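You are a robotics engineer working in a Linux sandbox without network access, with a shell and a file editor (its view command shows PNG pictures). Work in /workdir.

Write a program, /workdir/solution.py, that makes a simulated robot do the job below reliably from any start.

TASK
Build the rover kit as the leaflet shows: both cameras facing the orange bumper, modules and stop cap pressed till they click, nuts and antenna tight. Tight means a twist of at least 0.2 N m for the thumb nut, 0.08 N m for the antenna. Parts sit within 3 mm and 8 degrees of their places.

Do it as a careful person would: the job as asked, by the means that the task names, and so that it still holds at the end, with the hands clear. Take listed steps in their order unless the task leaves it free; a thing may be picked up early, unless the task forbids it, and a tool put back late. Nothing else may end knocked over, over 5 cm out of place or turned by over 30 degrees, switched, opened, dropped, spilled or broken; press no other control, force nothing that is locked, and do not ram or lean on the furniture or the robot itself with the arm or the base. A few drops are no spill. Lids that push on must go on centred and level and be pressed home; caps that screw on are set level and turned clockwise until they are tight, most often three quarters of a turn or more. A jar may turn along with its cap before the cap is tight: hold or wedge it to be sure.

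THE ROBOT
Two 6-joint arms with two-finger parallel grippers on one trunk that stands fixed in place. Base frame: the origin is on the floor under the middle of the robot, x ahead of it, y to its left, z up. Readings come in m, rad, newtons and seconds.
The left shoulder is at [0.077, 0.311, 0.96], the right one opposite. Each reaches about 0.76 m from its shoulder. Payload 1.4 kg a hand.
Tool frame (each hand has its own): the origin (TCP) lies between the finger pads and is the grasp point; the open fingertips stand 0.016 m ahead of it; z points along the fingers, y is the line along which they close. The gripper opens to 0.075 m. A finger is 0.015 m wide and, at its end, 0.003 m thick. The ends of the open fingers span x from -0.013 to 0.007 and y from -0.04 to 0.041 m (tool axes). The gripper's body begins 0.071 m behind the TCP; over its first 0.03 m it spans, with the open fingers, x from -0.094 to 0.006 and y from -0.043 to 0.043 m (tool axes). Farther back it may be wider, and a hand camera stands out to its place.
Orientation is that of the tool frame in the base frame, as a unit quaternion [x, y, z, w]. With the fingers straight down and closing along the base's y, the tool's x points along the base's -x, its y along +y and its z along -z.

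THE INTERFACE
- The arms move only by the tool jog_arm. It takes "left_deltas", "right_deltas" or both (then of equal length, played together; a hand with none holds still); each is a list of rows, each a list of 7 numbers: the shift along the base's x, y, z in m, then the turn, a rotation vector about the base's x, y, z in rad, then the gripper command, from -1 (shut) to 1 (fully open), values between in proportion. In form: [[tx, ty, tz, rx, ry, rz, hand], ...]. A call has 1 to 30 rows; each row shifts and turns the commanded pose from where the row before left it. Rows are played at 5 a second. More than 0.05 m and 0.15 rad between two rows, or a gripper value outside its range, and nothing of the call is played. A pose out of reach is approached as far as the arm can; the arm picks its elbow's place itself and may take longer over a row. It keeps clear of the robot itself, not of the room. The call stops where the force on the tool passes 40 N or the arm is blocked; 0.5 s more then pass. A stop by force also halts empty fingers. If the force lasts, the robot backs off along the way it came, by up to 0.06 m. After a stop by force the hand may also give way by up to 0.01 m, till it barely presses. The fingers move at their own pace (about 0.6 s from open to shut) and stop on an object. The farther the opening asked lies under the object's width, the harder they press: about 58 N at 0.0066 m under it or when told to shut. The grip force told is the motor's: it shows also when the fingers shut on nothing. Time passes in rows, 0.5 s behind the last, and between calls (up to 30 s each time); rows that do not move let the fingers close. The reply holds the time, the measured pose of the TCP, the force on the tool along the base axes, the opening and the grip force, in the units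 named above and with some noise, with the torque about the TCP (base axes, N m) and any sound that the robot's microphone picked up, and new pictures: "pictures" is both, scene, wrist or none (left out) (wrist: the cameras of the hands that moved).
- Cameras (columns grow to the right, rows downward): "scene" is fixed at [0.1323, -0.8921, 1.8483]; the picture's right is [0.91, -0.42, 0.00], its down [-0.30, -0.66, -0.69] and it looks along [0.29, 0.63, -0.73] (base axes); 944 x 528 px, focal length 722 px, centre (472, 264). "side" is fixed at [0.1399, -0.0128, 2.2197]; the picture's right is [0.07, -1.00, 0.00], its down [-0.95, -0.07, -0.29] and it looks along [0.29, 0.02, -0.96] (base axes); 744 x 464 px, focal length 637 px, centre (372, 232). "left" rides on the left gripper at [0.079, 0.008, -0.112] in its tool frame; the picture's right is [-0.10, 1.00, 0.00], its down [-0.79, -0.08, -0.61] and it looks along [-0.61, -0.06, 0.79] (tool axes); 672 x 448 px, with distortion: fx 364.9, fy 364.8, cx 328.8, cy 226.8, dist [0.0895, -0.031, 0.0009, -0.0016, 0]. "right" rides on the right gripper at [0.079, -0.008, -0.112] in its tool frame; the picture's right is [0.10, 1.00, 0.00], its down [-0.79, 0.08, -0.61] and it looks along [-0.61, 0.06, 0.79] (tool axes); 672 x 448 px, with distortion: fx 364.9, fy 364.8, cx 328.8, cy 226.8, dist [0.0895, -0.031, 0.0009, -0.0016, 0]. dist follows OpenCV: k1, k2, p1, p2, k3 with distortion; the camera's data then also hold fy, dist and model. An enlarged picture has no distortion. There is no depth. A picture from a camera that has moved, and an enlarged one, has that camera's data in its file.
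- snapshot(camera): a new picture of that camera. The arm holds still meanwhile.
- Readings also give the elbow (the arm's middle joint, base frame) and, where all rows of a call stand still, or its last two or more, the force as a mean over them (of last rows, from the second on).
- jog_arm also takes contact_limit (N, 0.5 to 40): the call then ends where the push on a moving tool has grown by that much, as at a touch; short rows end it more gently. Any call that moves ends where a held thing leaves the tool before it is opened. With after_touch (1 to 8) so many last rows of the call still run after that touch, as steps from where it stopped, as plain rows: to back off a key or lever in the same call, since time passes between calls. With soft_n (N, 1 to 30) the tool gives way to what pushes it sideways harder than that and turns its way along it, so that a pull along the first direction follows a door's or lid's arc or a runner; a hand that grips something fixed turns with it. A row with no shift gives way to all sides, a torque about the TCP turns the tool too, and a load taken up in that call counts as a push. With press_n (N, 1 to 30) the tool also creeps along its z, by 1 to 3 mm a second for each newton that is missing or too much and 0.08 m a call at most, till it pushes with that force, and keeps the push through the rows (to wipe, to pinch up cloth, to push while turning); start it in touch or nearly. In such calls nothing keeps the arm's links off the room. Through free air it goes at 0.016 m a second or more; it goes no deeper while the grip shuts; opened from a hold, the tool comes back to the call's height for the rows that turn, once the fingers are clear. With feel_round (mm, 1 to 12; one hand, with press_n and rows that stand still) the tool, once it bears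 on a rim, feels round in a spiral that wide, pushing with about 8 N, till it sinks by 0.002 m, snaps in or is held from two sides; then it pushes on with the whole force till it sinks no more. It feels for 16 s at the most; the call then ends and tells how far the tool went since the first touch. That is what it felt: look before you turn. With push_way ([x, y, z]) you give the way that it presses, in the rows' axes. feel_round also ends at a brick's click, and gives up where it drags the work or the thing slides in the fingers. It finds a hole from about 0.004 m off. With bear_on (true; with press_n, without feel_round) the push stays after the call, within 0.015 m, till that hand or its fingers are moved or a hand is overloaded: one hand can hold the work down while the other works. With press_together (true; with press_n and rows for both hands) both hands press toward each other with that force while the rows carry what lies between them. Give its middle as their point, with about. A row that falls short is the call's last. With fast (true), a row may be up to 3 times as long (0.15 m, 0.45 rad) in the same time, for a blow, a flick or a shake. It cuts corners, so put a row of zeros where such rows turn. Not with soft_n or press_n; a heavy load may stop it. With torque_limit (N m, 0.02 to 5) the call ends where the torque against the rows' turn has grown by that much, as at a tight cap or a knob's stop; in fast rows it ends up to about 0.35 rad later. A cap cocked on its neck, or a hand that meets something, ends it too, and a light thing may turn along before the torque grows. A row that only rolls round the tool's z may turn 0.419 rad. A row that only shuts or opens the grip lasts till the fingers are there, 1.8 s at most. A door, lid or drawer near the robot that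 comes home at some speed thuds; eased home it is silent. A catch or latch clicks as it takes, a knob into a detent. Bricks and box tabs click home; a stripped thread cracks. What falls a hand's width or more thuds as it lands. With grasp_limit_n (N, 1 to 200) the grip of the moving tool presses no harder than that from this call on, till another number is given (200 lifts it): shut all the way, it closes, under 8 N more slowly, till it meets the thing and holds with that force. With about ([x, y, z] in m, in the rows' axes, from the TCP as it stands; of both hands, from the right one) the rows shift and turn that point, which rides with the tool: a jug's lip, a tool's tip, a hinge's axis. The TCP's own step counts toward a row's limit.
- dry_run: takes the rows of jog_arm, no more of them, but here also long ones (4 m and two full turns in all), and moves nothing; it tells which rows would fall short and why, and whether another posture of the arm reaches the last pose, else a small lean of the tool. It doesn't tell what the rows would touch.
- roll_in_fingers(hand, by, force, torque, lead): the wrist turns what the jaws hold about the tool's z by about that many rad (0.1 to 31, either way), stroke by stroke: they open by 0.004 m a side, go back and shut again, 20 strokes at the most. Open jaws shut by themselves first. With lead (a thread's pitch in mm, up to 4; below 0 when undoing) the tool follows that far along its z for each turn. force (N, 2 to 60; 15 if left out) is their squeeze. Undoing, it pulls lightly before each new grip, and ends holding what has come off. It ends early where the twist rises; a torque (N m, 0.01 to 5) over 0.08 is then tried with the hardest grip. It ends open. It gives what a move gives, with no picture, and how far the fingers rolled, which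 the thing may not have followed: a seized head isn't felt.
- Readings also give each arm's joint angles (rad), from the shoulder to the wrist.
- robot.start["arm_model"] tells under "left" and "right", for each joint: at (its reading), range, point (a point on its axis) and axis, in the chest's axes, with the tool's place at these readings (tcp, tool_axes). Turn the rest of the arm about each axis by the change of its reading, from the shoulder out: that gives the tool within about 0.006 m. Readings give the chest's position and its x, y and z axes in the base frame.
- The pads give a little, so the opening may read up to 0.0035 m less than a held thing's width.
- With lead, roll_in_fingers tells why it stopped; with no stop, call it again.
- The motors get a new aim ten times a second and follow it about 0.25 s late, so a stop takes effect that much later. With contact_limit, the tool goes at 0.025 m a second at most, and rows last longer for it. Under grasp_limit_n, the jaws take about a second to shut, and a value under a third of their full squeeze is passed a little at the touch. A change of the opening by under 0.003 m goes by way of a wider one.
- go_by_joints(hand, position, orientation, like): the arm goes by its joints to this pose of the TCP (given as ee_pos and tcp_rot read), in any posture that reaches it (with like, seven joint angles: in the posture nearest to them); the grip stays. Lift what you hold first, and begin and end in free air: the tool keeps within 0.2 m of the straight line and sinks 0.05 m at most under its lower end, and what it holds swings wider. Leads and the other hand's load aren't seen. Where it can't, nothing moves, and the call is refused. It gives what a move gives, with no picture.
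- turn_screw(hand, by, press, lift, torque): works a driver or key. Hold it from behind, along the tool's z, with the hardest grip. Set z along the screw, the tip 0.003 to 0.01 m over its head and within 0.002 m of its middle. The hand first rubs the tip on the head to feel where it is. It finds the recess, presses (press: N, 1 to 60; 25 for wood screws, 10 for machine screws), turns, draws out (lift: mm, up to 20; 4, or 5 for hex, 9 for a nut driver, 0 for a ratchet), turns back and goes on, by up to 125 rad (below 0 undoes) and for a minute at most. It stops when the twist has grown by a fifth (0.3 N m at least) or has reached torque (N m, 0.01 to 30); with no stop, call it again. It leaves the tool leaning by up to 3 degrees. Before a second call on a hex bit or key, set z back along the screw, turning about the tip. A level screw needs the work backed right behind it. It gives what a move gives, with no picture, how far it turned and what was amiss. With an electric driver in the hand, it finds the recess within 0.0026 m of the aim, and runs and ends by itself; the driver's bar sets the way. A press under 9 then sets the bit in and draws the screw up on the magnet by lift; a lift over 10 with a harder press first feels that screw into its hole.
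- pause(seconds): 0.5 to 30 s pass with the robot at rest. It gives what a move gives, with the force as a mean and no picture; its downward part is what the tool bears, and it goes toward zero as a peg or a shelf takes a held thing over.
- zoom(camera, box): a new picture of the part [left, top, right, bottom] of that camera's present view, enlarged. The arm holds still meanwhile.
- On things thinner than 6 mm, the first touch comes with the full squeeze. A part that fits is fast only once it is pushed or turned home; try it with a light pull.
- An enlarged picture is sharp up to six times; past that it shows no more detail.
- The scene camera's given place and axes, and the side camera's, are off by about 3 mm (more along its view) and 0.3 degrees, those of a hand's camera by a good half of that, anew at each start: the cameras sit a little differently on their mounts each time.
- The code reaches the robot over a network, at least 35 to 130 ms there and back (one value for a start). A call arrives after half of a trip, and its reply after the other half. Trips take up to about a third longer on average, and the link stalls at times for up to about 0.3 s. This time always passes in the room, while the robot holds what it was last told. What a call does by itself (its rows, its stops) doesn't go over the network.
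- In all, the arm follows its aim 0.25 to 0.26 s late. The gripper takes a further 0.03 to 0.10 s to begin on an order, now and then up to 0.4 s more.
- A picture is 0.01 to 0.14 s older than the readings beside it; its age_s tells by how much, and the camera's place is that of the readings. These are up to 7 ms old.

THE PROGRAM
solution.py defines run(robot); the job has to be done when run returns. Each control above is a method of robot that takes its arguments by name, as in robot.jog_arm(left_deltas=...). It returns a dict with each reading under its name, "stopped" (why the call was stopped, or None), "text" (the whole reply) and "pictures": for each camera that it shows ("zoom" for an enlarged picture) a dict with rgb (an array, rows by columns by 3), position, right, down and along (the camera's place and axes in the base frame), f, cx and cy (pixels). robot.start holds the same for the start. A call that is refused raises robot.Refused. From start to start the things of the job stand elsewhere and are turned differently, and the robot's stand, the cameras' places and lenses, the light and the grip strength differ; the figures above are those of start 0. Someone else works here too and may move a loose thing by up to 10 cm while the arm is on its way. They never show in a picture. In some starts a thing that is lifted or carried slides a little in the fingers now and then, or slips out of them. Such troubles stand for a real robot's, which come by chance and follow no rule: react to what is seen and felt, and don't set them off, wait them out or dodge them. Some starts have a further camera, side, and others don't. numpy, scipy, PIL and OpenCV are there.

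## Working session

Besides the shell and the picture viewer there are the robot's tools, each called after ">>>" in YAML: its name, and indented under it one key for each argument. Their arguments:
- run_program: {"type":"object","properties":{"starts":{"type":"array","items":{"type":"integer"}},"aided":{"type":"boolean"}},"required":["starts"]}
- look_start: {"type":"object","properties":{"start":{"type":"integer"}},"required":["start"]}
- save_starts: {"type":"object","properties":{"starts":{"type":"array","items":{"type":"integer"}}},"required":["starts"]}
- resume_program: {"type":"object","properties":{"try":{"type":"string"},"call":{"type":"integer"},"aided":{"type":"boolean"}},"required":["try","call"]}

Start 0 reads:
time: 0.0
left_ee_pos: [0.2616, 0.4623, 0.9808]
left_tcp_rot: [-0.001, 1.0, 0.009, -0.004]
left_contact_force: [0.1, -0.6, 0.4]
left_moment: [0.04, 0.01, 0.03]
left_grip_width: 0.0751
left_finger_force: 0.1
left_joint angles: [-0.572, 0.084, 0.0, 1.738, 1.318, 1.59, -0.571]
left_elbow: [0.0936, 0.3221, 1.2215]
right_ee_pos: [0.2595, -0.4632, 0.9805]
right_tcp_rot: [0.001, 1.0, -0.003, -0.003]
right_contact_force: [-0.1, -0.2, 0.8]
right_moment: [-0.01, -0.03, 0.02]
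right_grip_width: 0.075
right_finger_force: 0.0
right_joint angles: [-0.586, 0.08, 0.0, 1.74, 1.323, 1.58, -0.585]
right_elbow: [0.0928, -0.3225, 1.2254]
chest position: [-0.0, -0.0, 0.9599]
chest axes: [[1.0, 0.0, 0.0], [0.0, 1.0, 0.0], [0.0, 0.0, 1.0]]
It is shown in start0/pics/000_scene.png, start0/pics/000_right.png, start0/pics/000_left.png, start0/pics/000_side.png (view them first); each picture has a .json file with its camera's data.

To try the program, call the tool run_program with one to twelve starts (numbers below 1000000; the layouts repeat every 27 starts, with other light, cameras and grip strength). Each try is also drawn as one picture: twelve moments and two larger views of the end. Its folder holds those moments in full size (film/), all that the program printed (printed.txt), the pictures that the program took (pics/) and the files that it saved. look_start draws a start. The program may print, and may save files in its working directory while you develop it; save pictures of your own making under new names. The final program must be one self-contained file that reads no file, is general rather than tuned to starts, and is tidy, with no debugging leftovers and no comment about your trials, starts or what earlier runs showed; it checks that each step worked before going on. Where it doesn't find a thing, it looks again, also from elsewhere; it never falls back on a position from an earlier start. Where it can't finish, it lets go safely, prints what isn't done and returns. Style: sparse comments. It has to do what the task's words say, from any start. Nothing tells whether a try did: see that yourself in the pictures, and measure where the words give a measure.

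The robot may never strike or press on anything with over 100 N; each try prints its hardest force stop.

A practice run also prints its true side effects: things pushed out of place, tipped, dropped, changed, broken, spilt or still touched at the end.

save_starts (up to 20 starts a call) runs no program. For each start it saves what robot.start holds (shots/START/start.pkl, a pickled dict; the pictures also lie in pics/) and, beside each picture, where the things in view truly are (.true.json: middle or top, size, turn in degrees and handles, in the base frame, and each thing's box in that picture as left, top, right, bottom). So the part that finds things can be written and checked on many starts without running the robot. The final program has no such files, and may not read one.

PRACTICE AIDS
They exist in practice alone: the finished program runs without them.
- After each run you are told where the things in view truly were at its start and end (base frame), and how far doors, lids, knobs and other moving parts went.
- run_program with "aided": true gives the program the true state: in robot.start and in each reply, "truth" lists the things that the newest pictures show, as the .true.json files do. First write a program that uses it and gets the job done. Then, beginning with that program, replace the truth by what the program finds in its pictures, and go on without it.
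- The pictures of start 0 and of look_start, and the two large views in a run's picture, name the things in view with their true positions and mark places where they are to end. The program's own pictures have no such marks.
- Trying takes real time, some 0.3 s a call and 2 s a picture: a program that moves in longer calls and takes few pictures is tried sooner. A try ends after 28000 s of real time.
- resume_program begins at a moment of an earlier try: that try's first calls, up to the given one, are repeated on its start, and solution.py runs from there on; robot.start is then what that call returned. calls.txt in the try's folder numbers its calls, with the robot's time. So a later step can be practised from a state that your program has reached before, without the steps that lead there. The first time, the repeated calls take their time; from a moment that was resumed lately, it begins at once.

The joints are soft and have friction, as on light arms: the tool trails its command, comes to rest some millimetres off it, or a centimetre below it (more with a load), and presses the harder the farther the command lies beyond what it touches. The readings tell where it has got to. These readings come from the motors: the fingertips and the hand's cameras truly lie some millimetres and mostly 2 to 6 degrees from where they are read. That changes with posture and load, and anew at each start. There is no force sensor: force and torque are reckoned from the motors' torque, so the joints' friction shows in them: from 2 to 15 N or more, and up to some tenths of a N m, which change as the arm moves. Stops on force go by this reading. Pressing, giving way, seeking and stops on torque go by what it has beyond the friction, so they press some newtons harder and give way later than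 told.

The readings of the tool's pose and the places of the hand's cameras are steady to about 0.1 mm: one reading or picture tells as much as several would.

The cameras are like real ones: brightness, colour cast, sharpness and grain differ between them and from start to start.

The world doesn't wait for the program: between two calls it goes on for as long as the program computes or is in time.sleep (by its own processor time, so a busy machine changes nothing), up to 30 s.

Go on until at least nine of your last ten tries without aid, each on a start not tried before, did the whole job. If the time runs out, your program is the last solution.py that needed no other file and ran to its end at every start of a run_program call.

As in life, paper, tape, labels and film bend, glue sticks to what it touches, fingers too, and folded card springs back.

```bash
cd /workdir; ls -laR . | head -50; cat start0/pics/*.json | head -150; nproc; free -g; python3 -c "import cv2, scipy, numpy; print(cv2.__version__, scipy.__version__, numpy.__version__)"
```

```text
.:
total 16
drwxr-xr-x  4 agent agent 4096 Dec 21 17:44 .
drwxr-xr-x 22 root  root  4096 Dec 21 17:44 ..
drwxr-xr-x  2 agent agent 4096 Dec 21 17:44 pics
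drwxr-xr-x  3 agent agent 4096 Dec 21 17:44 start0

./pics:
total 8
drwxr-xr-x 2 agent agent 4096 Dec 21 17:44 .
drwxr-xr-x 4 agent agent 4096 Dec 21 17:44 ..

./start0:
total 12
drwxr-xr-x 3 agent agent 4096 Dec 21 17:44 .
drwxr-xr-x 4 agent agent 4096 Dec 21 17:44 ..
drwxr-xr-x 2 agent agent 4096 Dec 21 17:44 pics

./start0/pics:
total 1888
drwxr-xr-x 2 agent agent   4096 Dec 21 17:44 .
drwxr-xr-x 3 agent agent   4096 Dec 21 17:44 ..
-rw-r--r-- 1 agent agent    275 Jan  1  1970 000_left.json
-rw-r--r-- 1 agent agent 349337 Jan  1  1970 000_left.png
-rw-r--r-- 1 agent agent    276 Jan  1  1970 000_right.json
-rw-r--r-- 1 agent agent 342000 Jan  1  1970 000_right.png
-rw-r--r-- 1 agent agent    198 Jan  1  1970 000_scene.json
-rw-r--r-- 1 agent agent 744046 Jan  1  1970 000_scene.png
-rw-r--r-- 1 agent agent    199 Jan  1  1970 000_side.json
-rw-r--r-- 1 agent agent 465913 Jan  1  1970 000_side.png
{"position": [0.1843, 0.469, 1.0943], "right": [0.0966, 0.9952, 0.0162], "down": [0.7924, -0.0868, 0.6038], "along": [0.6022, -0.0454, -0.797], "f": 364.9, "cx": 328.8, "cy": 226.8, "fy": 364.8, "dist": [0.0895, -0.031, 0.0009, -0.0016, 0], "model": "radial", "age_s": 0.023}{"position": [0.1804, -0.4697, 1.093], "right": [-0.0961, 0.9953, -0.0054], "down": [0.7911, 0.0797, 0.6065], "along": [0.6041, 0.054, -0.7951], "f": 364.9, "cx": 328.8, "cy": 226.8, "fy": 364.8, "dist": [0.0895, -0.031, 0.0009, -0.0016, 0], "model": "radial", "age_s": 0.034}{"position": [0.1323, -0.8921, 1.8483], "right": [0.9085, -0.418, 0.0], "down": [-0.3033, -0.6591, -0.6882], "along": [0.2876, 0.6252, -0.7256], "f": 722.5, "cx": 472.0, "cy": 264.0, "age_s": 0.021}{"position": [0.1399, -0.0128, 2.2197], "right": [0.0707, -0.9975, 0.0], "down": [-0.9549, -0.0677, -0.2893], "along": [0.2885, 0.0205, -0.9573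], "f": 637.4, "cx": 372.0, "cy": 232.0, "age_s": 0.034}2
               total        used        free      shared  buff/cache   available
Mem:               3           0           3           0           0           3
Swap:              0           0           0
4.12.0 1.16.1 2.3.5
```

View /workdir/start0/pics/000_scene.png

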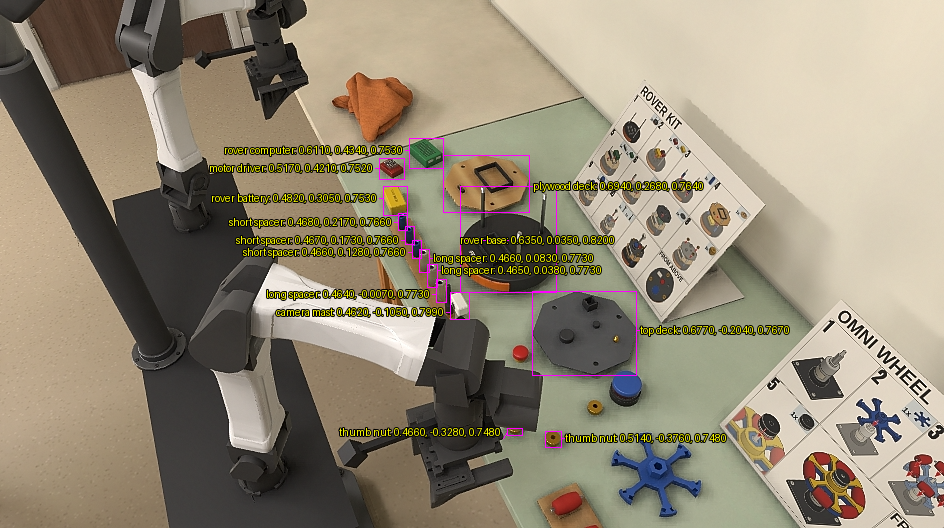

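View /workdir/start0/pics/000_side.png

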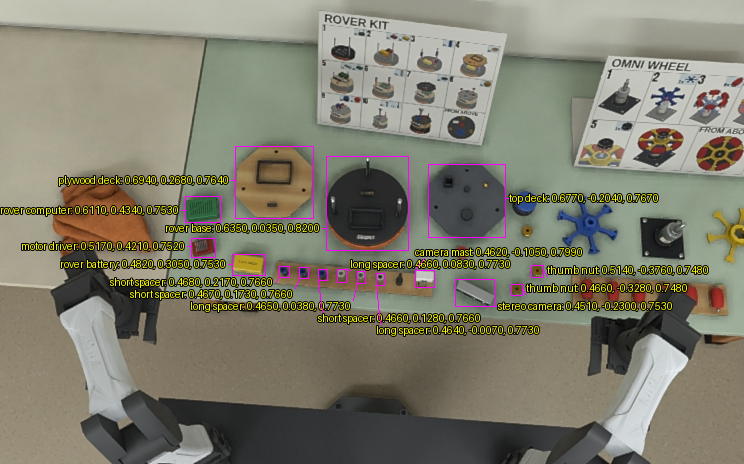

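View /workdir/start0/pics/000_left.png

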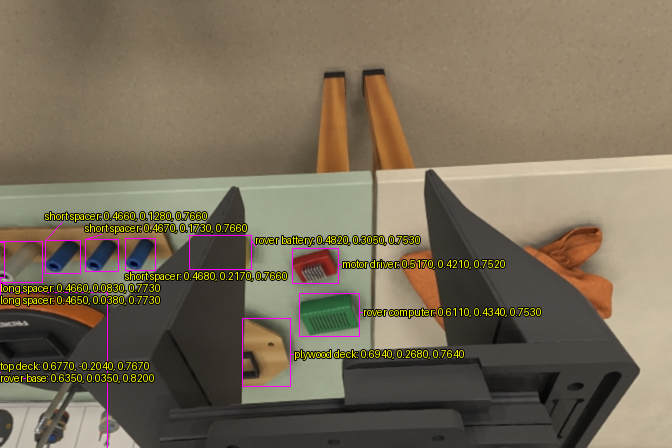

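View /workdir/start0/pics/000_right.png

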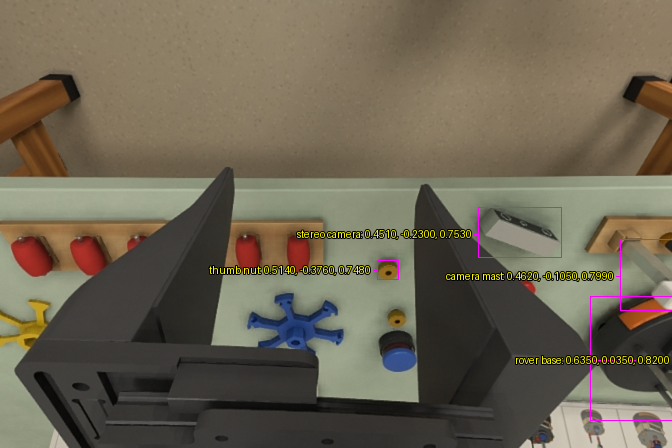

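```bash
cd /workdir; cat > solution.py <<'EOF'
import numpy as np, pickle
from PIL import Image
def run(robot):
    s = robot.start
    print({k:(v if k not in ('pictures',) else list(v)) for k,v in s.items()})
    print(dir(robot))
    def z(cam, box, name):
        r = robot.zoom(camera=cam, box=box)
        p = r['pictures']['zoom']
        print(name, p['rgb'].shape, {k:v for k,v in p.items() if k!='rgb'})
        print(r['text'])
        Image.fromarray(p['rgb']).save(name+'.png')
    z('side',[310,5,515,150],'z_leaf')
    for i,(x,y) in enumerate([(315,25),(400,30),(315,70),(395,80)]):
        z('side',[x,y,x+110,y+68],'z_leaf%d'%i)
    z('scene',[560,70,780,330],'z_sleaf')
    z('side',[170,130,380,300],'z_a')
    z('side',[310,130,570,320],'z_b')
EOF
```

```text
(no output)
```

>>> run_program:
  starts: [0]
  aided: true

```text
start 0: the program ran to its end; ended at 3 s after 8 calls; force stops 0; side effects: none; picture: runs/001_start0/film.png
truly, at the start (base frame, m): rover base middle [0.635, 0.035, 0.82], turned -88.0 degrees; short spacer middle [0.468, 0.217, 0.766], turned -91.0 degrees; long spacer middle [0.466, 0.083, 0.773], turned -91.0 degrees; short spacer middle [0.467, 0.173, 0.766], turned -91.0 degrees; long spacer middle [0.465, 0.038, 0.773], turned -91.0 degrees; short spacer middle [0.466, 0.128, 0.766], turned -91.0 degrees; long spacer middle [0.464, -0.007, 0.773], turned -91.0 degrees; plywood deck middle [0.694, 0.268, 0.764], turned -87.0 degrees; top deck middle [0.677, -0.204, 0.767], turned -89.0 degrees; rover battery middle [0.482, 0.305, 0.753], turned -94.0 degrees; rover computer middle [0.611, 0.434, 0.753], turned -78.0 degrees; camera mast middle [0.462, -0.105, 0.799], turned -91.0 degrees; motor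 driver middle [0.517, 0.421, 0.752], turned -72.0 degrees; stereo camera middle [0.451, -0.23, 0.753], turned -113.0 degrees; thumb nut middle [0.466, -0.328, 0.748], turned 163.0 degrees; thumb nut middle [0.514, -0.376, 0.748], turned -170.0 degrees
truly, at the end (base frame, m): rover base middle [0.635, 0.035, 0.82], turned -88.0 degrees; short spacer middle [0.468, 0.217, 0.766], turned -91.0 degrees; long spacer middle [0.466, 0.083, 0.773], turned -91.0 degrees; short spacer middle [0.467, 0.173, 0.766], turned -91.0 degrees; long spacer middle [0.465, 0.038, 0.773], turned -91.0 degrees; short spacer middle [0.466, 0.128, 0.766], turned -91.0 degrees; long spacer middle [0.464, -0.007, 0.773], turned -91.0 degrees; plywood deck middle [0.694, 0.268, 0.764], turned -87.0 degrees; top deck middle [0.677, -0.204, 0.767], turned -89.0 degrees; rover battery middle [0.482, 0.305, 0.753], turned -94.0 degrees; rover computer middle [0.611, 0.434, 0.753], turned -78.0 degrees; camera mast middle [0.462, -0.105, 0.799], turned -91.0 degrees; motor driver middle [0.517, 0.421, 0.752], turned -72.0 degrees; stereo camera middle [0.451, -0.23, 0.753], turned -113.0 degrees; thumb nut middle [0.466, -0.328, 0.748], turned 163.0 degrees; thumb nut middle [0.514, -0.376, 0.748], turned -170.0 degrees
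bclasshook__', '__weakref__', '_answer', '_n', 'start']
z_leaf (464, 744, 3) {'position': array([ 0.1399, -0.0128,  2.2197]), 'right': array([ 0.0707, -0.9975,  0.    ]), 'down': array([-0.9549, -0.0677, -0.2893]), 'along': array([ 0.2885,  0.0205, -0.9573]), 'f': 2039.7, 'cx': 242.4, 'cy': 726.4, 'age_s': 0.028}
3.20 times; it has an f, cx and cy of its own
z_leaf0 (464, 744, 3) {'position': array([ 0.1399, -0.0128,  2.2197]), 'right': array([ 0.0707, -0.9975,  0.    ]), 'down': array([-0.9549, -0.0677, -0.2893]), 'along': array([ 0.2885,  0.0205, -0.9573]), 'f': 4311.2, 'cx': 385.5, 'cy': 1402.1, 'age_s': 0.052}
6.76 times; it has an f, cx and cy of its own
z_leaf1 (464, 744, 3) {'position': array([ 0.1399, -0.0128,  2.2197]), 'right': array([ 0.0707, -0.9975,  0.    ]), 'down': array([-0.9549, -0.0677, -0.2893]), 'along': array([ 0.2885,  0.0205, -0.9573]), 'f': 4311.2, 'cx': -189.4, 'cy': 1368.3, 'age_s': 0.033}
6.76 times; it has an f, cx and cy of its own
z_leaf2 (464, 744, 3) {'position': array([ 0.1399, -0.0128,  2.2197]), 'right': array([ 0.0707, -0.9975,  0.    ]), 'down': array([-0.9549, -0.0677, -0.2893]), 'along': array([ 0.2885,  0.0205, -0.9573]), 'f': 4311.2, 'cx': 385.5, 'cy': 1097.7, 'age_s': 0.037}
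6.76 times; it has an f, cx and cy of its own
z_leaf3 (464, 744, 3) {'position': array([ 0.1399, -0.0128,  2.2197]), 'right': array([ 0.0707, -0.9975,  0.    ]), 'down': array([-0.9549, -0.0677, -0.2893]), 'along': array([ 0.2885,  0.0205, -0.9573]), 'f': 4311.2, 'cx': -155.6, 'cy': 1030.1, 'age_s': 0.038}
6.76 times; it has an f, cx and cy of its own
z_sleaf (528, 944, 3) {'position': array([ 0.1323, -0.8921,  1.8483]), 'right': array([ 0.9085, -0.418 ,  0.    ]), 'down': array([-0.3033, -0.6591, -0.6882]), 'along': array([ 0.2876,  0.6252, -0.7256]), 'f': 1467.3, 'cx': 69.9, 'cy': 394.0, 'age_s': 0.049}
2.03 times; it has an f, cx and cy of its own
z_a (464, 744, 3) {'position': array([ 0.1399, -0.0128,  2.2197]), 'right': array([ 0.0707, -0.9975,  0.    ]), 'down': array([-0.9549, -0.0677, -0.2893]), 'along': array([ 0.2885,  0.0205, -0.9573]), 'f': 1739.8, 'cx': 636.8, 'cy': 278.4, 'age_s': 0.029}
2.73 times; it has an f, cx and cy of its own
z_b (464, 744, 3) {'position': array([ 0.1399, -0.0128,  2.2197]), 'right': array([ 0.0707, -0.9975,  0.    ]), 'down': array([-0.9549, -0.0677, -0.2893]), 'along': array([ 0.2885,  0.0205, -0.9573]), 'f': 1556.6, 'cx': 205.9, 'cy': 249.1, 'age_s': 0.027}
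2.44 times; it has an f, cx and cy of its own
```

>>> save_starts:
  starts: [0,1,2,3,4,5,6,7,8,9,10,11,12,13]

```text
shots/0: start.pkl, pics/000_scene.true.json, pics/000_right.true.json, pics/000_left.true.json, pics/000_side.true.json
shots/1: start.pkl, pics/000_scene.true.json, pics/000_right.true.json, pics/000_left.true.json, pics/000_side.true.json
shots/2: start.pkl, pics/000_scene.true.json, pics/000_right.true.json, pics/000_left.true.json, pics/000_side.true.json
shots/3: start.pkl, pics/000_scene.true.json, pics/000_right.true.json, pics/000_left.true.json, pics/000_side.true.json
shots/4: start.pkl, pics/000_scene.true.json, pics/000_right.true.json, pics/000_left.true.json, pics/000_side.true.json
shots/5: start.pkl, pics/000_scene.true.json, pics/000_right.true.json, pics/000_left.true.json, pics/000_side.true.json
shots/6: start.pkl, pics/000_scene.true.json, pics/000_right.true.json, pics/000_left.true.json, pics/000_side.true.json
shots/7: start.pkl, pics/000_scene.true.json, pics/000_right.true.json, pics/000_left.true.json, pics/000_side.true.json
shots/8: start.pkl, pics/000_scene.true.json, pics/000_right.true.json, pics/000_left.true.json, pics/000_side.true.json
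shots/9: start.pkl, pics/000_scene.true.json, pics/000_right.true.json, pics/000_left.true.json, pics/000_side.true.json
shots/10: start.pkl, pics/000_scene.true.json, pics/000_right.true.json, pics/000_left.true.json, pics/000_side.true.json
shots/11: start.pkl, pics/000_scene.true.json, pics/000_right.true.json, pics/000_left.true.json, pics/000_side.true.json
shots/12: start.pkl, pics/000_scene.true.json, pics/000_right.true.json, pics/000_left.true.json, pics/000_side.true.json
shots/13: start.pkl, pics/000_scene.true.json, pics/000_right.true.json, pics/000_left.true.json, pics/000_side.true.json
```

```bash
cd /workdir; ls -R runs | head -60; cat runs/001_start0/printed.txt | head -c 9000; echo; cat runs/001_start0/calls.txt; cat shots/0/pics/000_side.true.json
```

```text
runs:
001_start0

runs/001_start0:
calls.txt
film
film.png
pics
printed.txt
solution.py
z_a.png
z_b.png
z_leaf.png
z_leaf0.png
z_leaf1.png
z_leaf2.png
z_leaf3.png
z_sleaf.png

runs/001_start0/film:
00_0s.png
01_0s.png
02_0s.png
03_0s.png
04_0s.png
05_0s.png
06_3s.png
07_3s.png
08_3s.png
09_3s.png
10_3s.png
11_3s.png

runs/001_start0/pics:
000_left.json
000_left.png
000_right.json
000_right.png
000_scene.json
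000_scene.png
000_side.json
000_side.png
001_zoom.json
001_zoom.png
002_zoom.json
002_zoom.png
003_zoom.json
003_zoom.png
004_zoom.json
004_zoom.png
005_zoom.json
005_zoom.png
006_zoom.json
006_zoom.png
007_zoom.json
007_zoom.png
008_zoom.json
008_zoom.png
{'stopped': None, 'text': 'time: 0.0\nleft_ee_pos: [0.2616, 0.4623, 0.9808]\nleft_tcp_rot: [-0.001, 1.0, 0.009, -0.004]\nleft_contact_force: [0.1, -0.6, 0.4]\nleft_moment: [0.04, 0.01, 0.03]\nleft_grip_width: 0.0751\nleft_finger_force: 0.1\nleft_joint angles: [-0.572, 0.084, 0.0, 1.738, 1.318, 1.59, -0.571]\nleft_elbow: [0.0936, 0.3221, 1.2215]\nright_ee_pos: [0.2595, -0.4632, 0.9805]\nright_tcp_rot: [0.001, 1.0, -0.003, -0.003]\nright_contact_force: [-0.1, -0.2, 0.8]\nright_moment: [-0.01, -0.03, 0.02]\nright_grip_width: 0.075\nright_finger_force: 0.0\nright_joint angles: [-0.586, 0.08, 0.0, 1.74, 1.323, 1.58, -0.585]\nright_elbow: [0.0928, -0.3225, 1.2254]\nchest position: [-0.0, -0.0, 0.9599]\nchest axes: [[1.0, 0.0, 0.0], [0.0, 1.0, 0.0], [0.0, 0.0, 1.0]]', 'time': 0.0, 'left_ee_pos': [0.2616, 0.4623, 0.9808], 'left_tcp_rot': [-0.001, 1.0, 0.009, -0.004], 'left_contact_force': [0.1, -0.6, 0.4], 'left_moment': [0.04, 0.01, 0.03], 'left_grip_width': 0.0751, 'left_finger_force': 0.1, 'left_joint angles': [-0.572, 0.084, 0.0, 1.738, 1.318, 1.59, -0.571], 'left_elbow': [0.0936, 0.3221, 1.2215], 'right_ee_pos': [0.2595, -0.4632, 0.9805], 'right_tcp_rot': [0.001, 1.0, -0.003, -0.003], 'right_contact_force': [-0.1, -0.2, 0.8], 'right_moment': [-0.01, -0.03, 0.02], 'right_grip_width': 0.075, 'right_finger_force': 0.0, 'right_joint angles': [-0.586, 0.08, 0.0, 1.74, 1.323, 1.58, -0.585], 'right_elbow': [0.0928, -0.3225, 1.2254], 'chest position': [-0.0, -0.0, 0.9599], 'chest axes': [[1.0, 0.0, 0.0], [0.0, 1.0, 0.0], [0.0, 0.0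, 1.0]], 'truth': [{'name': 'rover base', 'centre': [0.635, 0.035, 0.82], 'size': [0.196, 0.196, 0.16], 'yaw': -88.0, 'tilt': 0, 'foot_top_z': [0.74, 0.9]}, {'name': 'short spacer', 'centre': [0.468, 0.217, 0.766], 'size': [0.018, 0.018, 0.036], 'yaw': -91.0, 'tilt': 0, 'foot_top_z': [0.748, 0.784]}, {'name': 'long spacer', 'centre': [0.466, 0.083, 0.773], 'size': [0.018, 0.018, 0.05], 'yaw': -91.0, 'tilt': 0, 'foot_top_z': [0.748, 0.798]}, {'name': 'short spacer', 'centre': [0.467, 0.173, 0.766], 'size': [0.018, 0.018, 0.036], 'yaw': -91.0, 'tilt': 0, 'foot_top_z': [0.748, 0.784]}, {'name': 'long spacer', 'centre': [0.465, 0.038, 0.773], 'size': [0.018, 0.018, 0.05], 'yaw': -91.0, 'tilt': 0, 'foot_top_z': [0.748, 0.798]}, {'name': 'short spacer', 'centre': [0.466, 0.128, 0.766], 'size': [0.018, 0.018, 0.036], 'yaw': -91.0, 'tilt': 0, 'foot_top_z': [0.748, 0.784]}, {'name': 'long spacer', 'centre': [0.464, -0.007, 0.773], 'size': [0.018, 0.018, 0.05], 'yaw': -91.0, 'tilt': 0, 'foot_top_z': [0.748, 0.798]}, {'name': 'plywood deck', 'centre': [0.694, 0.268, 0.764], 'size': [0.185, 0.185, 0.017], 'yaw': -87.0, 'tilt': 0, 'foot_top_z': [0.756, 0.773]}, {'name': 'top deck', 'centre': [0.677, -0.204, 0.767], 'size': [0.185, 0.185, 0.023], 'yaw': -89.0, 'tilt': 0, 'foot_top_z': [0.756, 0.779]}, {'name': 'rover battery', 'centre': [0.482, 0.305, 0.753], 'size': [0.07, 0.038, 0.026], 'yaw': -94.0, 'tilt': 0, 'foot_top_z': [0.74, 0.766]}, {'name': 'rover computer', 'centre': [0.611, 0.434, 0.753], 'size': [0.076, 0.05, 0.026], 'yaw': -78.0, 'tilt': 0, 'foot_top_z': [0.74, 0.766]}, {'name': 'camera mast', 'centre': [0.462, -0.105, 0.799], 'size': [0.04, 0.022, 0.102], 'yaw': -91.0, 'tilt': 0, 'foot_top_z': [0.748, 0.85]}, {'name': 'motor driver', 'centre': [0.517, 0.421, 0.752], 'size':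 [0.05, 0.034, 0.025], 'yaw': -72.0, 'tilt': 0, 'foot_top_z': [0.74, 0.765]}, {'name': 'stereo camera', 'centre': [0.451, -0.23, 0.753], 'size': [0.088, 0.024, 0.026], 'yaw': -113.0, 'tilt': 0, 'foot_top_z': [0.74, 0.766]}, {'name': 'thumb nut', 'centre': [0.466, -0.328, 0.748], 'size': [0.026, 0.026, 0.016], 'yaw': 163.0, 'tilt': 0, 'foot_top_z': [0.74, 0.756]}, {'name': 'thumb nut', 'centre': [0.514, -0.376, 0.748], 'size': [0.026, 0.026, 0.016], 'yaw': -170.0, 'tilt': 0, 'foot_top_z': [0.74, 0.756]}], 'pictures': ['scene', 'right', 'left', 'side'], 'arm_model': {'left': {'at': [-0.57299, 0.08343, 0.0, 1.73835, 1.31772, 1.58965, -0.5716], 'range': [[-2.58309, 3.01942], [-1.53589, 2.05949], [0.0, 0.0], [0.03491, 3.05433], [-1.53589, 1.53589], [0.03491, 3.10669], [-2.05949, 2.05949]], 'point': [[0.06, 0.3, -0.0409], [0.0768, 0.3108, 0.0], [0.0768, 0.3108, 0.0], [0.0953, 0.3227, 0.2631], [0.3072, 0.4595, 0.2604], [0.3406, 0.481, 0.1865], [0.3071, 0.4602, 0.1511]], 'axis': [[0.0, 0.0, -1.0], [-0.5421, 0.8403, 0.0], [0.0, 0.0, 0.0], [-0.5421, 0.8403, 0.0], [-0.5421, 0.8403, 0.0], [0.8403, 0.5421, 0.0023], [0.0083, -0.017, 0.9998]], 'slides': [False, False, False, False, False, False, False], 'tcp': [0.262, 0.4623, 0.0205], 'tool_axes': [[-1.0, -0.0014, 0.0083], [-0.0013, 0.9999, 0.017], [-0.0083, 0.017, -0.9998]]}, 'right': {'at': [-0.58608, 0.08046, 0.0, 1.74044, 1.32261, 1.57935, -0.58486], 'range': [[-2.58309, 3.01942], [-1.53589, 2.05949], [0.0, 0.0], [0.03491, 3.05433], [-1.53589, 1.53589], [0.03491, 3.10669], [-2.05949, 2.05949]], 'point': [[0.06, -0.3, -0.0409], [0.0767, -0.311, 0.0], [0.0767, -0.311, 0.0], [0.0944, -0.3228, 0.2631], [0.3045, -0.4623, 0.2606], [0.3373, -0.4841, 0.1866], [0.3042, -0.4624, 0.1513]], 'axis': [[0.0, 0.0, 1.0], [0.553, 0.8332, 0.0], [0.0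, 0.0, 0.0], [0.553, 0.8332, 0.0], [0.553, 0.8332, 0.0], [-0.8332, 0.553, 0.002], [-0.0063, -0.006, -1.0]], 'slides': [False, False, False, False, False, False, False], 'tcp': [0.2593, -0.4632, 0.0206], 'tool_axes': [[-1.0, 0.0012, 0.0063], [0.0012, 1.0, -0.006], [-0.0063, -0.006, -1.0]]}}}
['Refused', '__class__', '__delattr__', '__dict__', '__dir__', '__doc__', '__eq__', '__firstlineno__', '__format__', '__ge__', '__getattr__', '__getattribute__', '__getstate__', '__gt__', '__hash__', '__init__', '__init_subclass__', '__le__', '__lt__', '__module__', '__ne__', '__new__', '__reduce__', '__reduce_ex__', '__repr__', '__setattr__', '__sizeof__', '__static_attributes__', '__str__', '__subclasshook__', '__weakref__', '_answer', '_n', 'start']
z_leaf (464, 744, 3) {'position': array([ 0.1399, -0.0128,  2.2197]), 'right': array([ 0.0707, -0.9975,  0.    ]), 'down': array([-0.9549, -0.0677, -0.2893]), 'along': array([ 0.2885,  0.0205, -0.9573]), 'f': 2039.7, 'cx': 242.4, 'cy': 726.4, 'age_s': 0.028}
3.20 times; it has an f, cx and cy of its own
z_leaf0 (464, 744, 3) {'position': array([ 0.1399, -0.0128,  2.2197]), 'right': array([ 0.0707, -0.9975,  0.    ]), 'down': array([-0.9549, -0.0677, -0.2893]), 'along': array([ 0.2885,  0.0205, -0.9573]), 'f': 4311.2, 'cx': 385.5, 'cy': 1402.1, 'age_s': 0.052}
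6.76 times; it has an f, cx and cy of its own
z_leaf1 (464, 744, 3) {'position': array([ 0.1399, -0.0128,  2.2197]), 'right': array([ 0.0707, -0.9975,  0.    ]), 'down': array([-0.9549, -0.0677, -0.2893]), 'along': array([ 0.2885,  0.0205, -0.9573]), 'f': 4311.2, 'cx': -189.4, 'cy': 1368.3, 'age_s': 0.033}
6.76 times; it has an f, cx and cy of its own
z_leaf2 (464, 744, 3) {'position': array([ 0.1399, -0.0128,  2.2197]), 'right': array([ 0.0707, -0.9975,  0.    ]), 'down': array([-0.9549, -0.0677, -0.2893]), 'along': array([ 0.2885,  0.0205, -0.9573]), 'f': 4311.2, 'cx': 385.5, 'cy': 1097.7, 'age_s': 0.037}
6.76 times; it has an f, cx and cy of its own
z_leaf3 (464, 744, 3) {'position': array([ 0.1399, -0.0128,  2.2197]), 'right': array([ 0.0707, -0.9975,  0.    ]), 'down': array([-0.9549, -0.0677, -0.2893]), 'along': array([ 0.2885,  0.0205, -0.9573]), 'f': 4311.2, 'cx': -155.6, 'cy': 1030.1, 'age_s': 0.038}
6.76 times; it has an f, cx and cy of its own
z_sleaf (528, 944, 3) {'position': array([ 0.1323, -0.8921,  1.8483]), 'right': array([ 0.9085, -0.418 ,  0.    ]), 'down': array([-0.3033, -0.6591, -0.6882]), 'along': array([ 0.2876,  0.6252, -0.7256]), 'f': 1467.3, 'cx': 69.9, 'cy': 394.0, 'age_s': 0.049}
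2.03 times; it has an f, cx and cy of its own
z_a (464, 744, 3) {'position': array([ 0.1399, -0.0128,  2.2197]), 'right': array([ 0.0707, -0.9975,  0.    ]), 'down': array([-0.9549, -0.0677, -0.2893]), 'along': array([ 0.2885,  0.0205, -0.9573]), 'f': 1739.8, 'cx': 636.8, 'cy': 278.4, 'age_s': 0.029}
2.73 times; it has an f, cx and cy of its own
z_b (464, 744, 3) {'position': array([ 0.1399, -0.0128,  2.2197]), 'right': array([ 0.0707, -0.9975,  0.    ]), 'down': array([-0.9549, -0.0677, -0.2893]), 'along': array([ 0.2885,  0.0205, -0.9573]), 'f': 1556.6, 'cx': 205.9, 'cy': 249.1, 'age_s': 0.027}
2.44 times; it has an f, cx and cy of its own

1 0.2 s zoom
2 0.6 s zoom
3 0.9 s zoom
4 1.3 s zoom
5 1.6 s zoom
6 1.9 s zoom
7 2.4 s zoom
8 2.7 s zoom
{"time_s": 0.0, "things": [{"name": "rover base", "centre": [0.635, 0.035, 0.82], "size": [0.196, 0.196, 0.16], "yaw": -88.0, "tilt": 0, "foot_top_z": [0.74, 0.9], "box": [326, 156, 408, 250]}, {"name": "short spacer", "centre": [0.468, 0.217, 0.766], "size": [0.018, 0.018, 0.036], "yaw": -91.0, "tilt": 0, "foot_top_z": [0.748, 0.784], "box": [279, 266, 289, 277]}, {"name": "long spacer", "centre": [0.466, 0.083, 0.773], "size": [0.018, 0.018, 0.05], "yaw": -91.0, "tilt": 0, "foot_top_z": [0.748, 0.798], "box": [337, 269, 346, 282]}, {"name": "short spacer", "centre": [0.467, 0.173, 0.766], "size": [0.018, 0.018, 0.036], "yaw": -91.0, "tilt": 0, "foot_top_z": [0.748, 0.784], "box": [299, 267, 308, 278]}, {"name": "long spacer", "centre": [0.465, 0.038, 0.773], "size": [0.018, 0.018, 0.05], "yaw": -91.0, "tilt": 0, "foot_top_z": [0.748, 0.798], "box": [357, 271, 365, 283]}, {"name": "short spacer", "centre": [0.466, 0.128, 0.766], "size": [0.018, 0.018, 0.036], "yaw": -91.0, "tilt": 0, "foot_top_z": [0.748, 0.784], "box": [318, 269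, 327, 280]}, {"name": "long spacer", "centre": [0.464, -0.007, 0.773], "size": [0.018, 0.018, 0.05], "yaw": -91.0, "tilt": 0, "foot_top_z": [0.748, 0.798], "box": [376, 273, 384, 285]}, {"name": "plywood deck", "centre": [0.694, 0.268, 0.764], "size": [0.185, 0.185, 0.017], "yaw": -87.0, "tilt": 0, "foot_top_z": [0.756, 0.773], "box": [235, 146, 313, 218]}, {"name": "top deck", "centre": [0.677, -0.204, 0.767], "size": [0.185, 0.185, 0.023], "yaw": -89.0, "tilt": 0, "foot_top_z": [0.756, 0.779], "box": [428, 164, 505, 237]}, {"name": "rover battery", "centre": [0.482, 0.305, 0.753], "size": [0.07, 0.038, 0.026], "yaw": -94.0, "tilt": 0, "foot_top_z": [0.74, 0.766], "box": [232, 254, 265, 275]}, {"name": "rover computer", "centre": [0.611, 0.434, 0.753], "size": [0.076, 0.05, 0.026], "yaw": -78.0, "tilt": 0, "foot_top_z": [0.74, 0.766], "box": [185, 196, 220, 222]}, {"name": "camera mast", "centre": [0.462, -0.105, 0.799], "size": [0.04, 0.022, 0.102], "yaw": -91.0, "tilt": 0, "foot_top_z": [0.748, 0.85], "box": [415, 270, 434, 287]}, {"name": "motor driver", "centre": [0.517, 0.421, 0.752], "size": [0.05, 0.034, 0.025], "yaw": -72.0, "tilt": 0, "foot_top_z": [0.74, 0.765], "box": [191, 238, 215, 257]}, {"name": "stereo camera", "centre": [0.451, -0.23, 0.753], "size": [0.088, 0.024, 0.026], "yaw": -113.0, "tilt": 0, "foot_top_z": [0.74, 0.766], "box": [455, 279, 494, 306]}, {"name": "thumb nut", "centre": [0.466, -0.328, 0.748], "size": [0.026, 0.026, 0.016], "yaw": 163.0, "tilt": 0, "foot_top_z": [0.74, 0.756], "box": [511, 284, 522, 295]}, {"name": "thumb nut", "centre": [0.514, -0.376, 0.748], "size": [0.026, 0.026, 0.016], "yaw": -170.0, "tilt": 0, "foot_top_z": [0.74, 0.756], "box": [531, 265, 543, 277]}]}
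```

View /workdir/runs/001_start0/z_leaf.png

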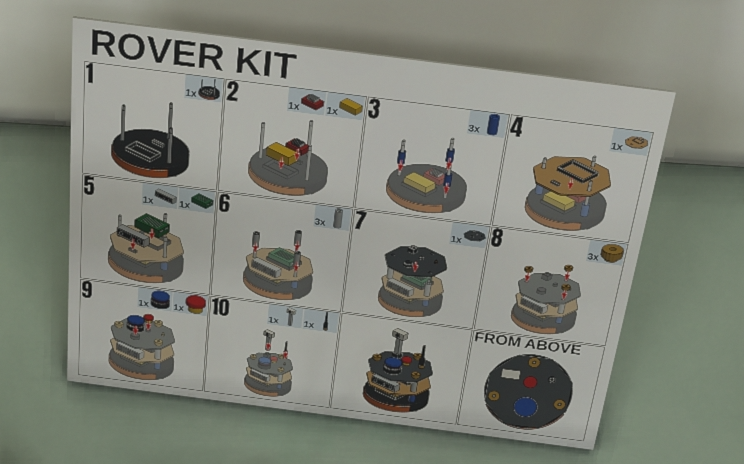

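View /workdir/runs/001_start0/z_leaf0.png

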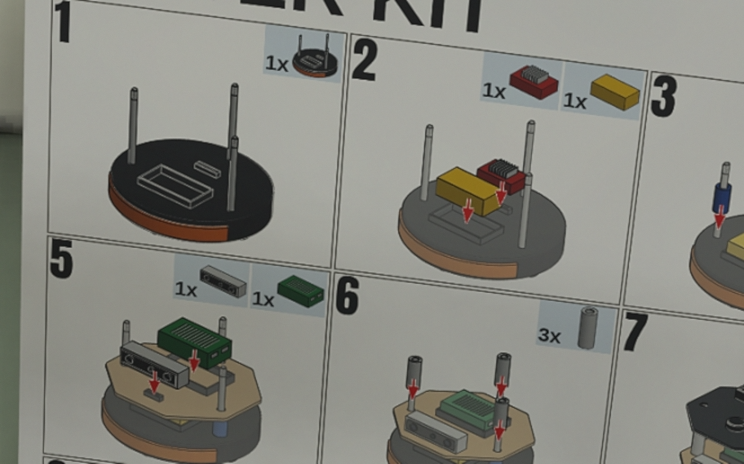

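View /workdir/runs/001_start0/z_leaf1.png

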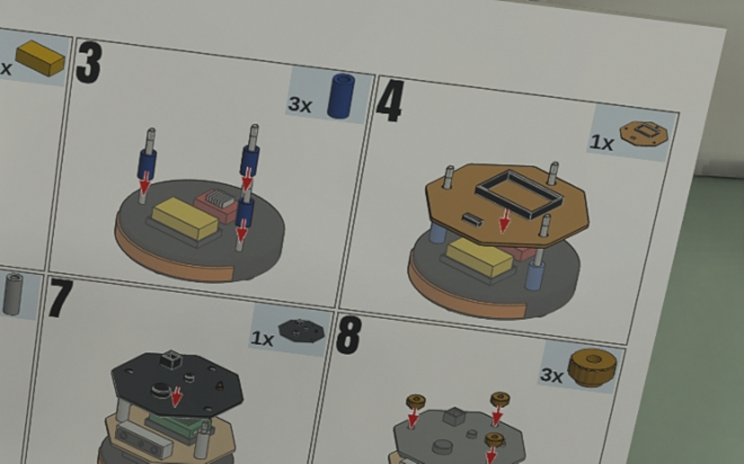

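View /workdir/runs/001_start0/z_leaf2.png

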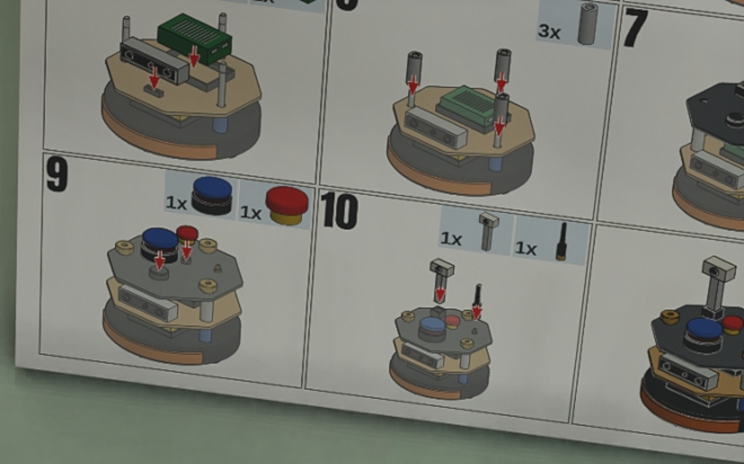

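View /workdir/runs/001_start0/z_leaf3.png

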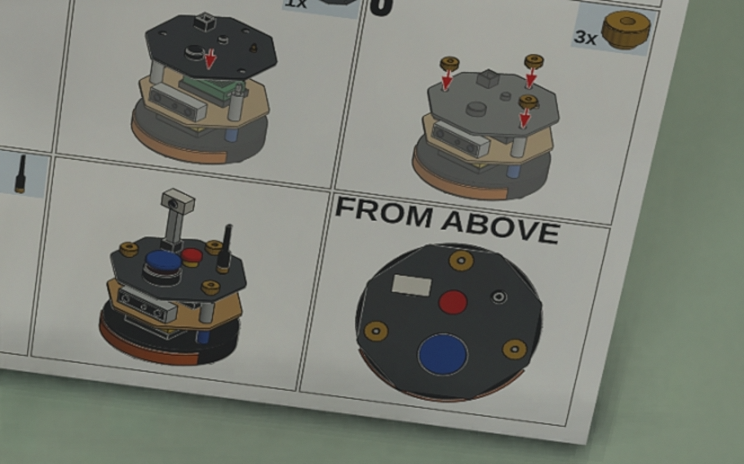

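View /workdir/runs/001_start0/z_a.png

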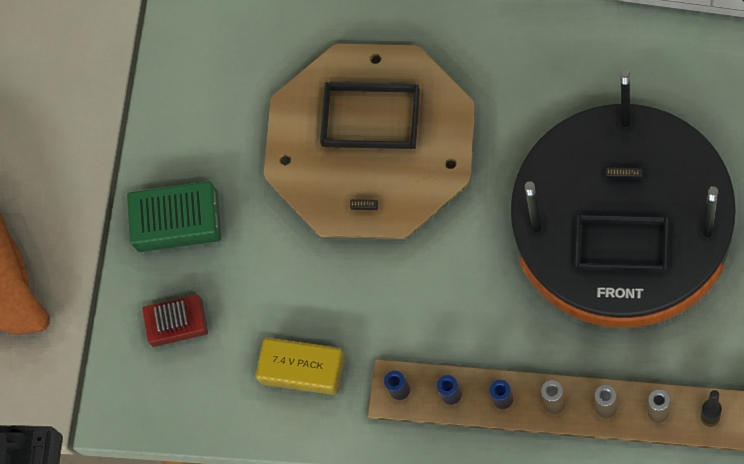

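View /workdir/runs/001_start0/z_b.png

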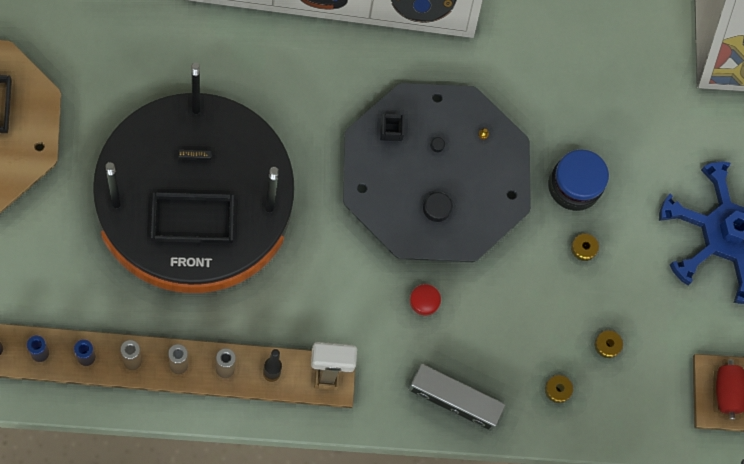

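>>> save_starts:
  starts: [14,15,16]

```text
shots/14: start.pkl, pics/000_scene.true.json, pics/000_right.true.json, pics/000_left.true.json, pics/000_side.true.json
shots/15: start.pkl, pics/000_scene.true.json, pics/000_right.true.json, pics/000_left.true.json, pics/000_side.true.json
shots/16: start.pkl, pics/000_scene.true.json, pics/000_right.true.json, pics/000_left.true.json, pics/000_side.true.json
```

```bash
cd /workdir; cat > /tmp/a.py <<'EOF'
import pickle, json, numpy as np, cv2, os
ims=[]
for s in range(17):
    d=pickle.load(open(f'shots/{s}/start.pkl','rb'))
    print(s, list(d['pictures']), d['chest position'], np.round(d['chest axes'][0],3), d['left_ee_pos'], d['right_ee_pos'])
    for c,p in d['pictures'].items():
        if c in('scene','side'): print('   ',c,p['rgb'].shape,p['position'],p['along'],p['f'])
        elif c=='left': print('   ',c,p['rgb'].shape,p['f'],p['cx'],p['cy'],p['dist'])
    ims.append(cv2.resize(d['pictures']['scene']['rgb'],(640,358)))
for k in range(2):
    g=np.vstack([np.hstack(ims[k*9+i*3:k*9+i*3+3]) if k*9+i*3+3<=len(ims) else np.hstack(ims[-3:]) for i in range(3)])
    cv2.imwrite(f'/tmp/m{k}.png',g[...,::-1])
EOF
python3 /tmp/a.py
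```

```text
0 ['scene', 'right', 'left', 'side'] [-0.0, -0.0, 0.9599] [1. 0. 0.] [0.2616, 0.4623, 0.9808] [0.2595, -0.4632, 0.9805]
    scene (528, 944, 3) [ 0.1323 -0.8921  1.8483] [ 0.2876  0.6252 -0.7256] 722.5
    left (448, 672, 3) 364.9 328.8 226.8 [ 0.0895 -0.031   0.0009 -0.0016  0.    ]
    side (464, 744, 3) [ 0.1399 -0.0128  2.2197] [ 0.2885  0.0205 -0.9573] 637.4
1 ['scene', 'right', 'left', 'side'] [-0.0002, 0.0, 0.96] [ 1. -0.  0.] [0.2636, 0.463, 0.9806] [0.3141, -0.1131, 0.9817]
    scene (528, 944, 3) [0.3009 0.6587 1.6164] [ 0.2244 -0.5807 -0.7826] 588.6
    left (448, 672, 3) 364.9 328.8 226.8 [ 0.0895 -0.031   0.0009 -0.0016  0.    ]
    side (464, 744, 3) [ 0.3415 -0.06    1.8596] [ 0.1357  0.1692 -0.9762] 498.0
2 ['scene', 'right', 'left', 'side'] [-0.0001, 0.0001, 0.96] [ 1. -0.  0.] [0.2691, 0.4533, 1.003] [0.3108, -0.1261, 1.0037]
    scene (528, 944, 3) [0.3019 0.5875 1.6914] [ 0.2324 -0.5144 -0.8255] 635.5
    left (448, 672, 3) 364.9 328.8 226.8 [ 0.0895 -0.031   0.0009 -0.0016  0.    ]
    side (464, 744, 3) [ 0.2538 -0.1323  1.8404] [ 0.2469  0.2062 -0.9468] 546.7
3 ['scene', 'right', 'left', 'side'] [0.0001, 0.0002, 0.96] [ 1. -0.  0.] [0.3007, 0.1427, 1.022] [0.2974, -0.1492, 0.9813]
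    scene (528, 944, 3) [ 0.4692 -0.7321  1.4591] [ 0.1488  0.7409 -0.6549] 535.8
    left (448, 672, 3) 364.9 328.8 226.8 [ 0.0895 -0.031   0.0009 -0.0016  0.    ]
    side (464, 744, 3) [0.4195 0.133  1.863 ] [ 0.0789 -0.0371 -0.9962] 433.4
4 ['scene', 'right', 'left', 'side'] [-0.0001, 0.0, 0.96] [ 1. -0.  0.] [0.2623, 0.462, 0.9797] [0.259, -0.4647, 0.9801]
    scene (528, 944, 3) [0.343  0.8567 1.4217] [ 0.1843 -0.7681 -0.6132] 620.9
    left (448, 672, 3) 364.9 328.8 226.8 [ 0.0895 -0.031   0.0009 -0.0016  0.    ]
    side (464, 744, 3) [ 0.3283 -0.019   1.9118] [ 0.18    0.1262 -0.9755] 550.6
5 ['scene', 'right', 'left', 'side'] [-0.0001, -0.0001, 0.96] [ 1. -0.  0.] [0.2615, 0.4608, 1.0079] [0.3004, -0.146, 0.9826]
    scene (528, 944, 3) [0.3525 0.722  1.6108] [ 0.1831 -0.6096 -0.7713] 585.5
    left (448, 672, 3) 364.9 328.8 226.8 [ 0.0895 -0.031   0.0009 -0.0016  0.    ]
    side (464, 744, 3) [ 0.0092 -0.14    2.1451] [ 0.3684  0.1831 -0.9114] 637.4
6 ['scene', 'right', 'left', 'side'] [0.0001, -0.0001, 0.9602] [1. 0. 0.] [0.3045, 0.1404, 0.9815] [0.3165, -0.1035, 0.9808]
    scene (528, 944, 3) [0.299  0.8545 1.4056] [ 0.2412 -0.7714 -0.5889] 639.3
    left (448, 672, 3) 364.9 328.8 226.8 [ 0.0895 -0.031   0.0009 -0.0016  0.    ]
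    side (464, 744, 3) [0.7766 0.305  1.8241] [-0.2453 -0.1586 -0.9564] 485.4
7 ['scene', 'right', 'left', 'side'] [-0.0002, 0.0001, 0.96] [ 1. -0.  0.] [0.2574, 0.4662, 0.9799] [0.2675, -0.4604, 0.9808]
    scene (528, 944, 3) [0.3614 0.8646 1.4063] [ 0.2547 -0.7602 -0.5976] 637.9
    left (448, 672, 3) 364.9 328.8 226.8 [ 0.0895 -0.031   0.0009 -0.0016  0.    ]
    side (464, 744, 3) [ 0.2611 -0.0199  1.8873] [ 0.2345  0.0664 -0.9698] 478.0
8 ['scene', 'right', 'left', 'side'] [-0.0002, 0.0001, 0.9599] [ 1. -0.  0.] [0.2604, 0.4655, 1.0298] [0.2625, -0.4609, 0.9792]
    scene (528, 944, 3) [0.2952 0.7096 1.6027] [ 0.2412 -0.615  -0.7507] 607.0
    left (448, 672, 3) 364.9 328.8 226.8 [ 0.0895 -0.031   0.0009 -0.0016  0.    ]
    side (464, 744, 3) [ 0.2265 -0.0103  2.2504] [ 0.2313  0.0678 -0.9705] 637.4
9 ['scene', 'right', 'left', 'side'] [-0.0001, 0.0, 0.9599] [ 1. -0.  0.] [0.3176, 0.1026, 0.9818] [0.2583, -0.4689, 0.9803]
    scene (528, 944, 3) [0.3585 0.7737 2.0345] [ 0.1379 -0.5003 -0.8548] 725.3
    left (448, 672, 3) 364.9 328.8 226.8 [ 0.0895 -0.031   0.0009 -0.0016  0.    ]
    side (464, 744, 3) [0.5877 0.1333 1.9293] [-0.0272 -0.0773 -0.9966] 452.9
10 ['scene', 'right', 'left', 'side'] [-0.0001, -0.0001, 0.9601] [ 1. -0.  0.] [0.2953, 0.1486, 1.0203] [0.2953, -0.1565, 0.9817]
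    scene (528, 944, 3) [0.2291 0.6664 1.601 ] [ 0.3129 -0.576  -0.7552] 610.5
    left (448, 672, 3) 364.9 328.8 226.8 [ 0.0895 -0.031   0.0009 -0.0016  0.    ]
    side (464, 744, 3) [0.3458 0.0848 1.8777] [ 0.1454 -0.0219 -0.9891] 465.6
11 ['scene', 'right', 'left', 'side'] [-0.0, 0.0001, 0.96] [ 1. -0.  0.] [0.2954, 0.1565, 1.0229] [0.2657, -0.4609, 0.9802]
    scene (528, 944, 3) [ 0.3111 -0.5545  1.7034] [ 0.2102  0.539  -0.8157] 523.0
    left (448, 672, 3) 364.9 328.8 226.8 [ 0.0895 -0.031   0.0009 -0.0016  0.    ]
    side (464, 744, 3) [ 0.813  -0.1655  1.8406] [-0.2899  0.2279 -0.9295] 458.8
12 ['scene', 'right', 'left', 'side'] [-0.0002, 0.0001, 0.9598] [ 1. -0.  0.] [0.3099, 0.1216, 0.9821] [0.2604, -0.462, 0.98]
    scene (528, 944, 3) [0.5025 0.8177 1.5183] [-0.0021 -0.7003 -0.7139] 574.9
    left (448, 672, 3) 364.9 328.8 226.8 [ 0.0895 -0.031   0.0009 -0.0016  0.    ]
    side (464, 744, 3) [ 0.3042 -0.3124  1.8479] [ 0.1824  0.33   -0.9262] 495.9
13 ['scene', 'right', 'left', 'side'] [0.0, -0.0, 0.96] [ 1. -0.  0.] [0.3071, 0.1347, 0.9819] [0.3109, -0.1212, 1.0026]
    scene (528, 944, 3) [ 0.3655 -0.5117  1.6757] [ 0.1798  0.5127 -0.8395] 476.3
    left (448, 672, 3) 364.9 328.8 226.8 [ 0.0895 -0.031   0.0009 -0.0016  0.    ]
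    side (464, 744, 3) [0.8499 0.1765 1.822 ] [-0.3116 -0.0856 -0.9463] 520.6
14 ['scene', 'right', 'left', 'side'] [-0.0, -0.0001, 0.96] [ 1. -0.  0.] [0.2604, 0.4648, 0.98] [0.2611, -0.4621, 0.9792]
    scene (528, 944, 3) [ 0.1822 -0.8653  1.8861] [ 0.2202  0.62   -0.753 ] 697.6
    left (448, 672, 3) 364.9 328.8 226.8 [ 0.0895 -0.031   0.0009 -0.0016  0.    ]
    side (464, 744, 3) [0.1988 0.0453 2.2287] [ 0.2003 -0.0488 -0.9785] 637.4
15 ['scene', 'right', 'left', 'side'] [-0.0, -0.0, 0.9599] [ 1. -0.  0.] [0.2594, 0.4647, 1.0245] [0.261, -0.4618, 0.9805]
    scene (528, 944, 3) [0.3446 0.7037 1.5982] [ 0.1623 -0.6102 -0.7754] 571.4
    left (448, 672, 3) 364.9 328.8 226.8 [ 0.0895 -0.031   0.0009 -0.0016  0.    ]
    side (464, 744, 3) [1.9780e-01 1.7000e-03 1.8614e+00] [ 0.3042  0.023  -0.9523] 542.7
16 ['scene', 'right', 'left', 'side'] [0.0001, 0.0001, 0.96] [ 1. -0.  0.] [0.3155, 0.1068, 0.9824] [0.2921, -0.1626, 0.9816]
    scene (528, 944, 3) [ 0.5441 -0.7811  1.4193] [-0.0165  0.7831 -0.6217] 529.5
    left (448, 672, 3) 364.9 328.8 226.8 [ 0.0895 -0.031   0.0009 -0.0016  0.    ]
    side (464, 744, 3) [ 0.3488 -0.188   1.8448] [ 0.1223  0.2377 -0.9636] 469.6
```

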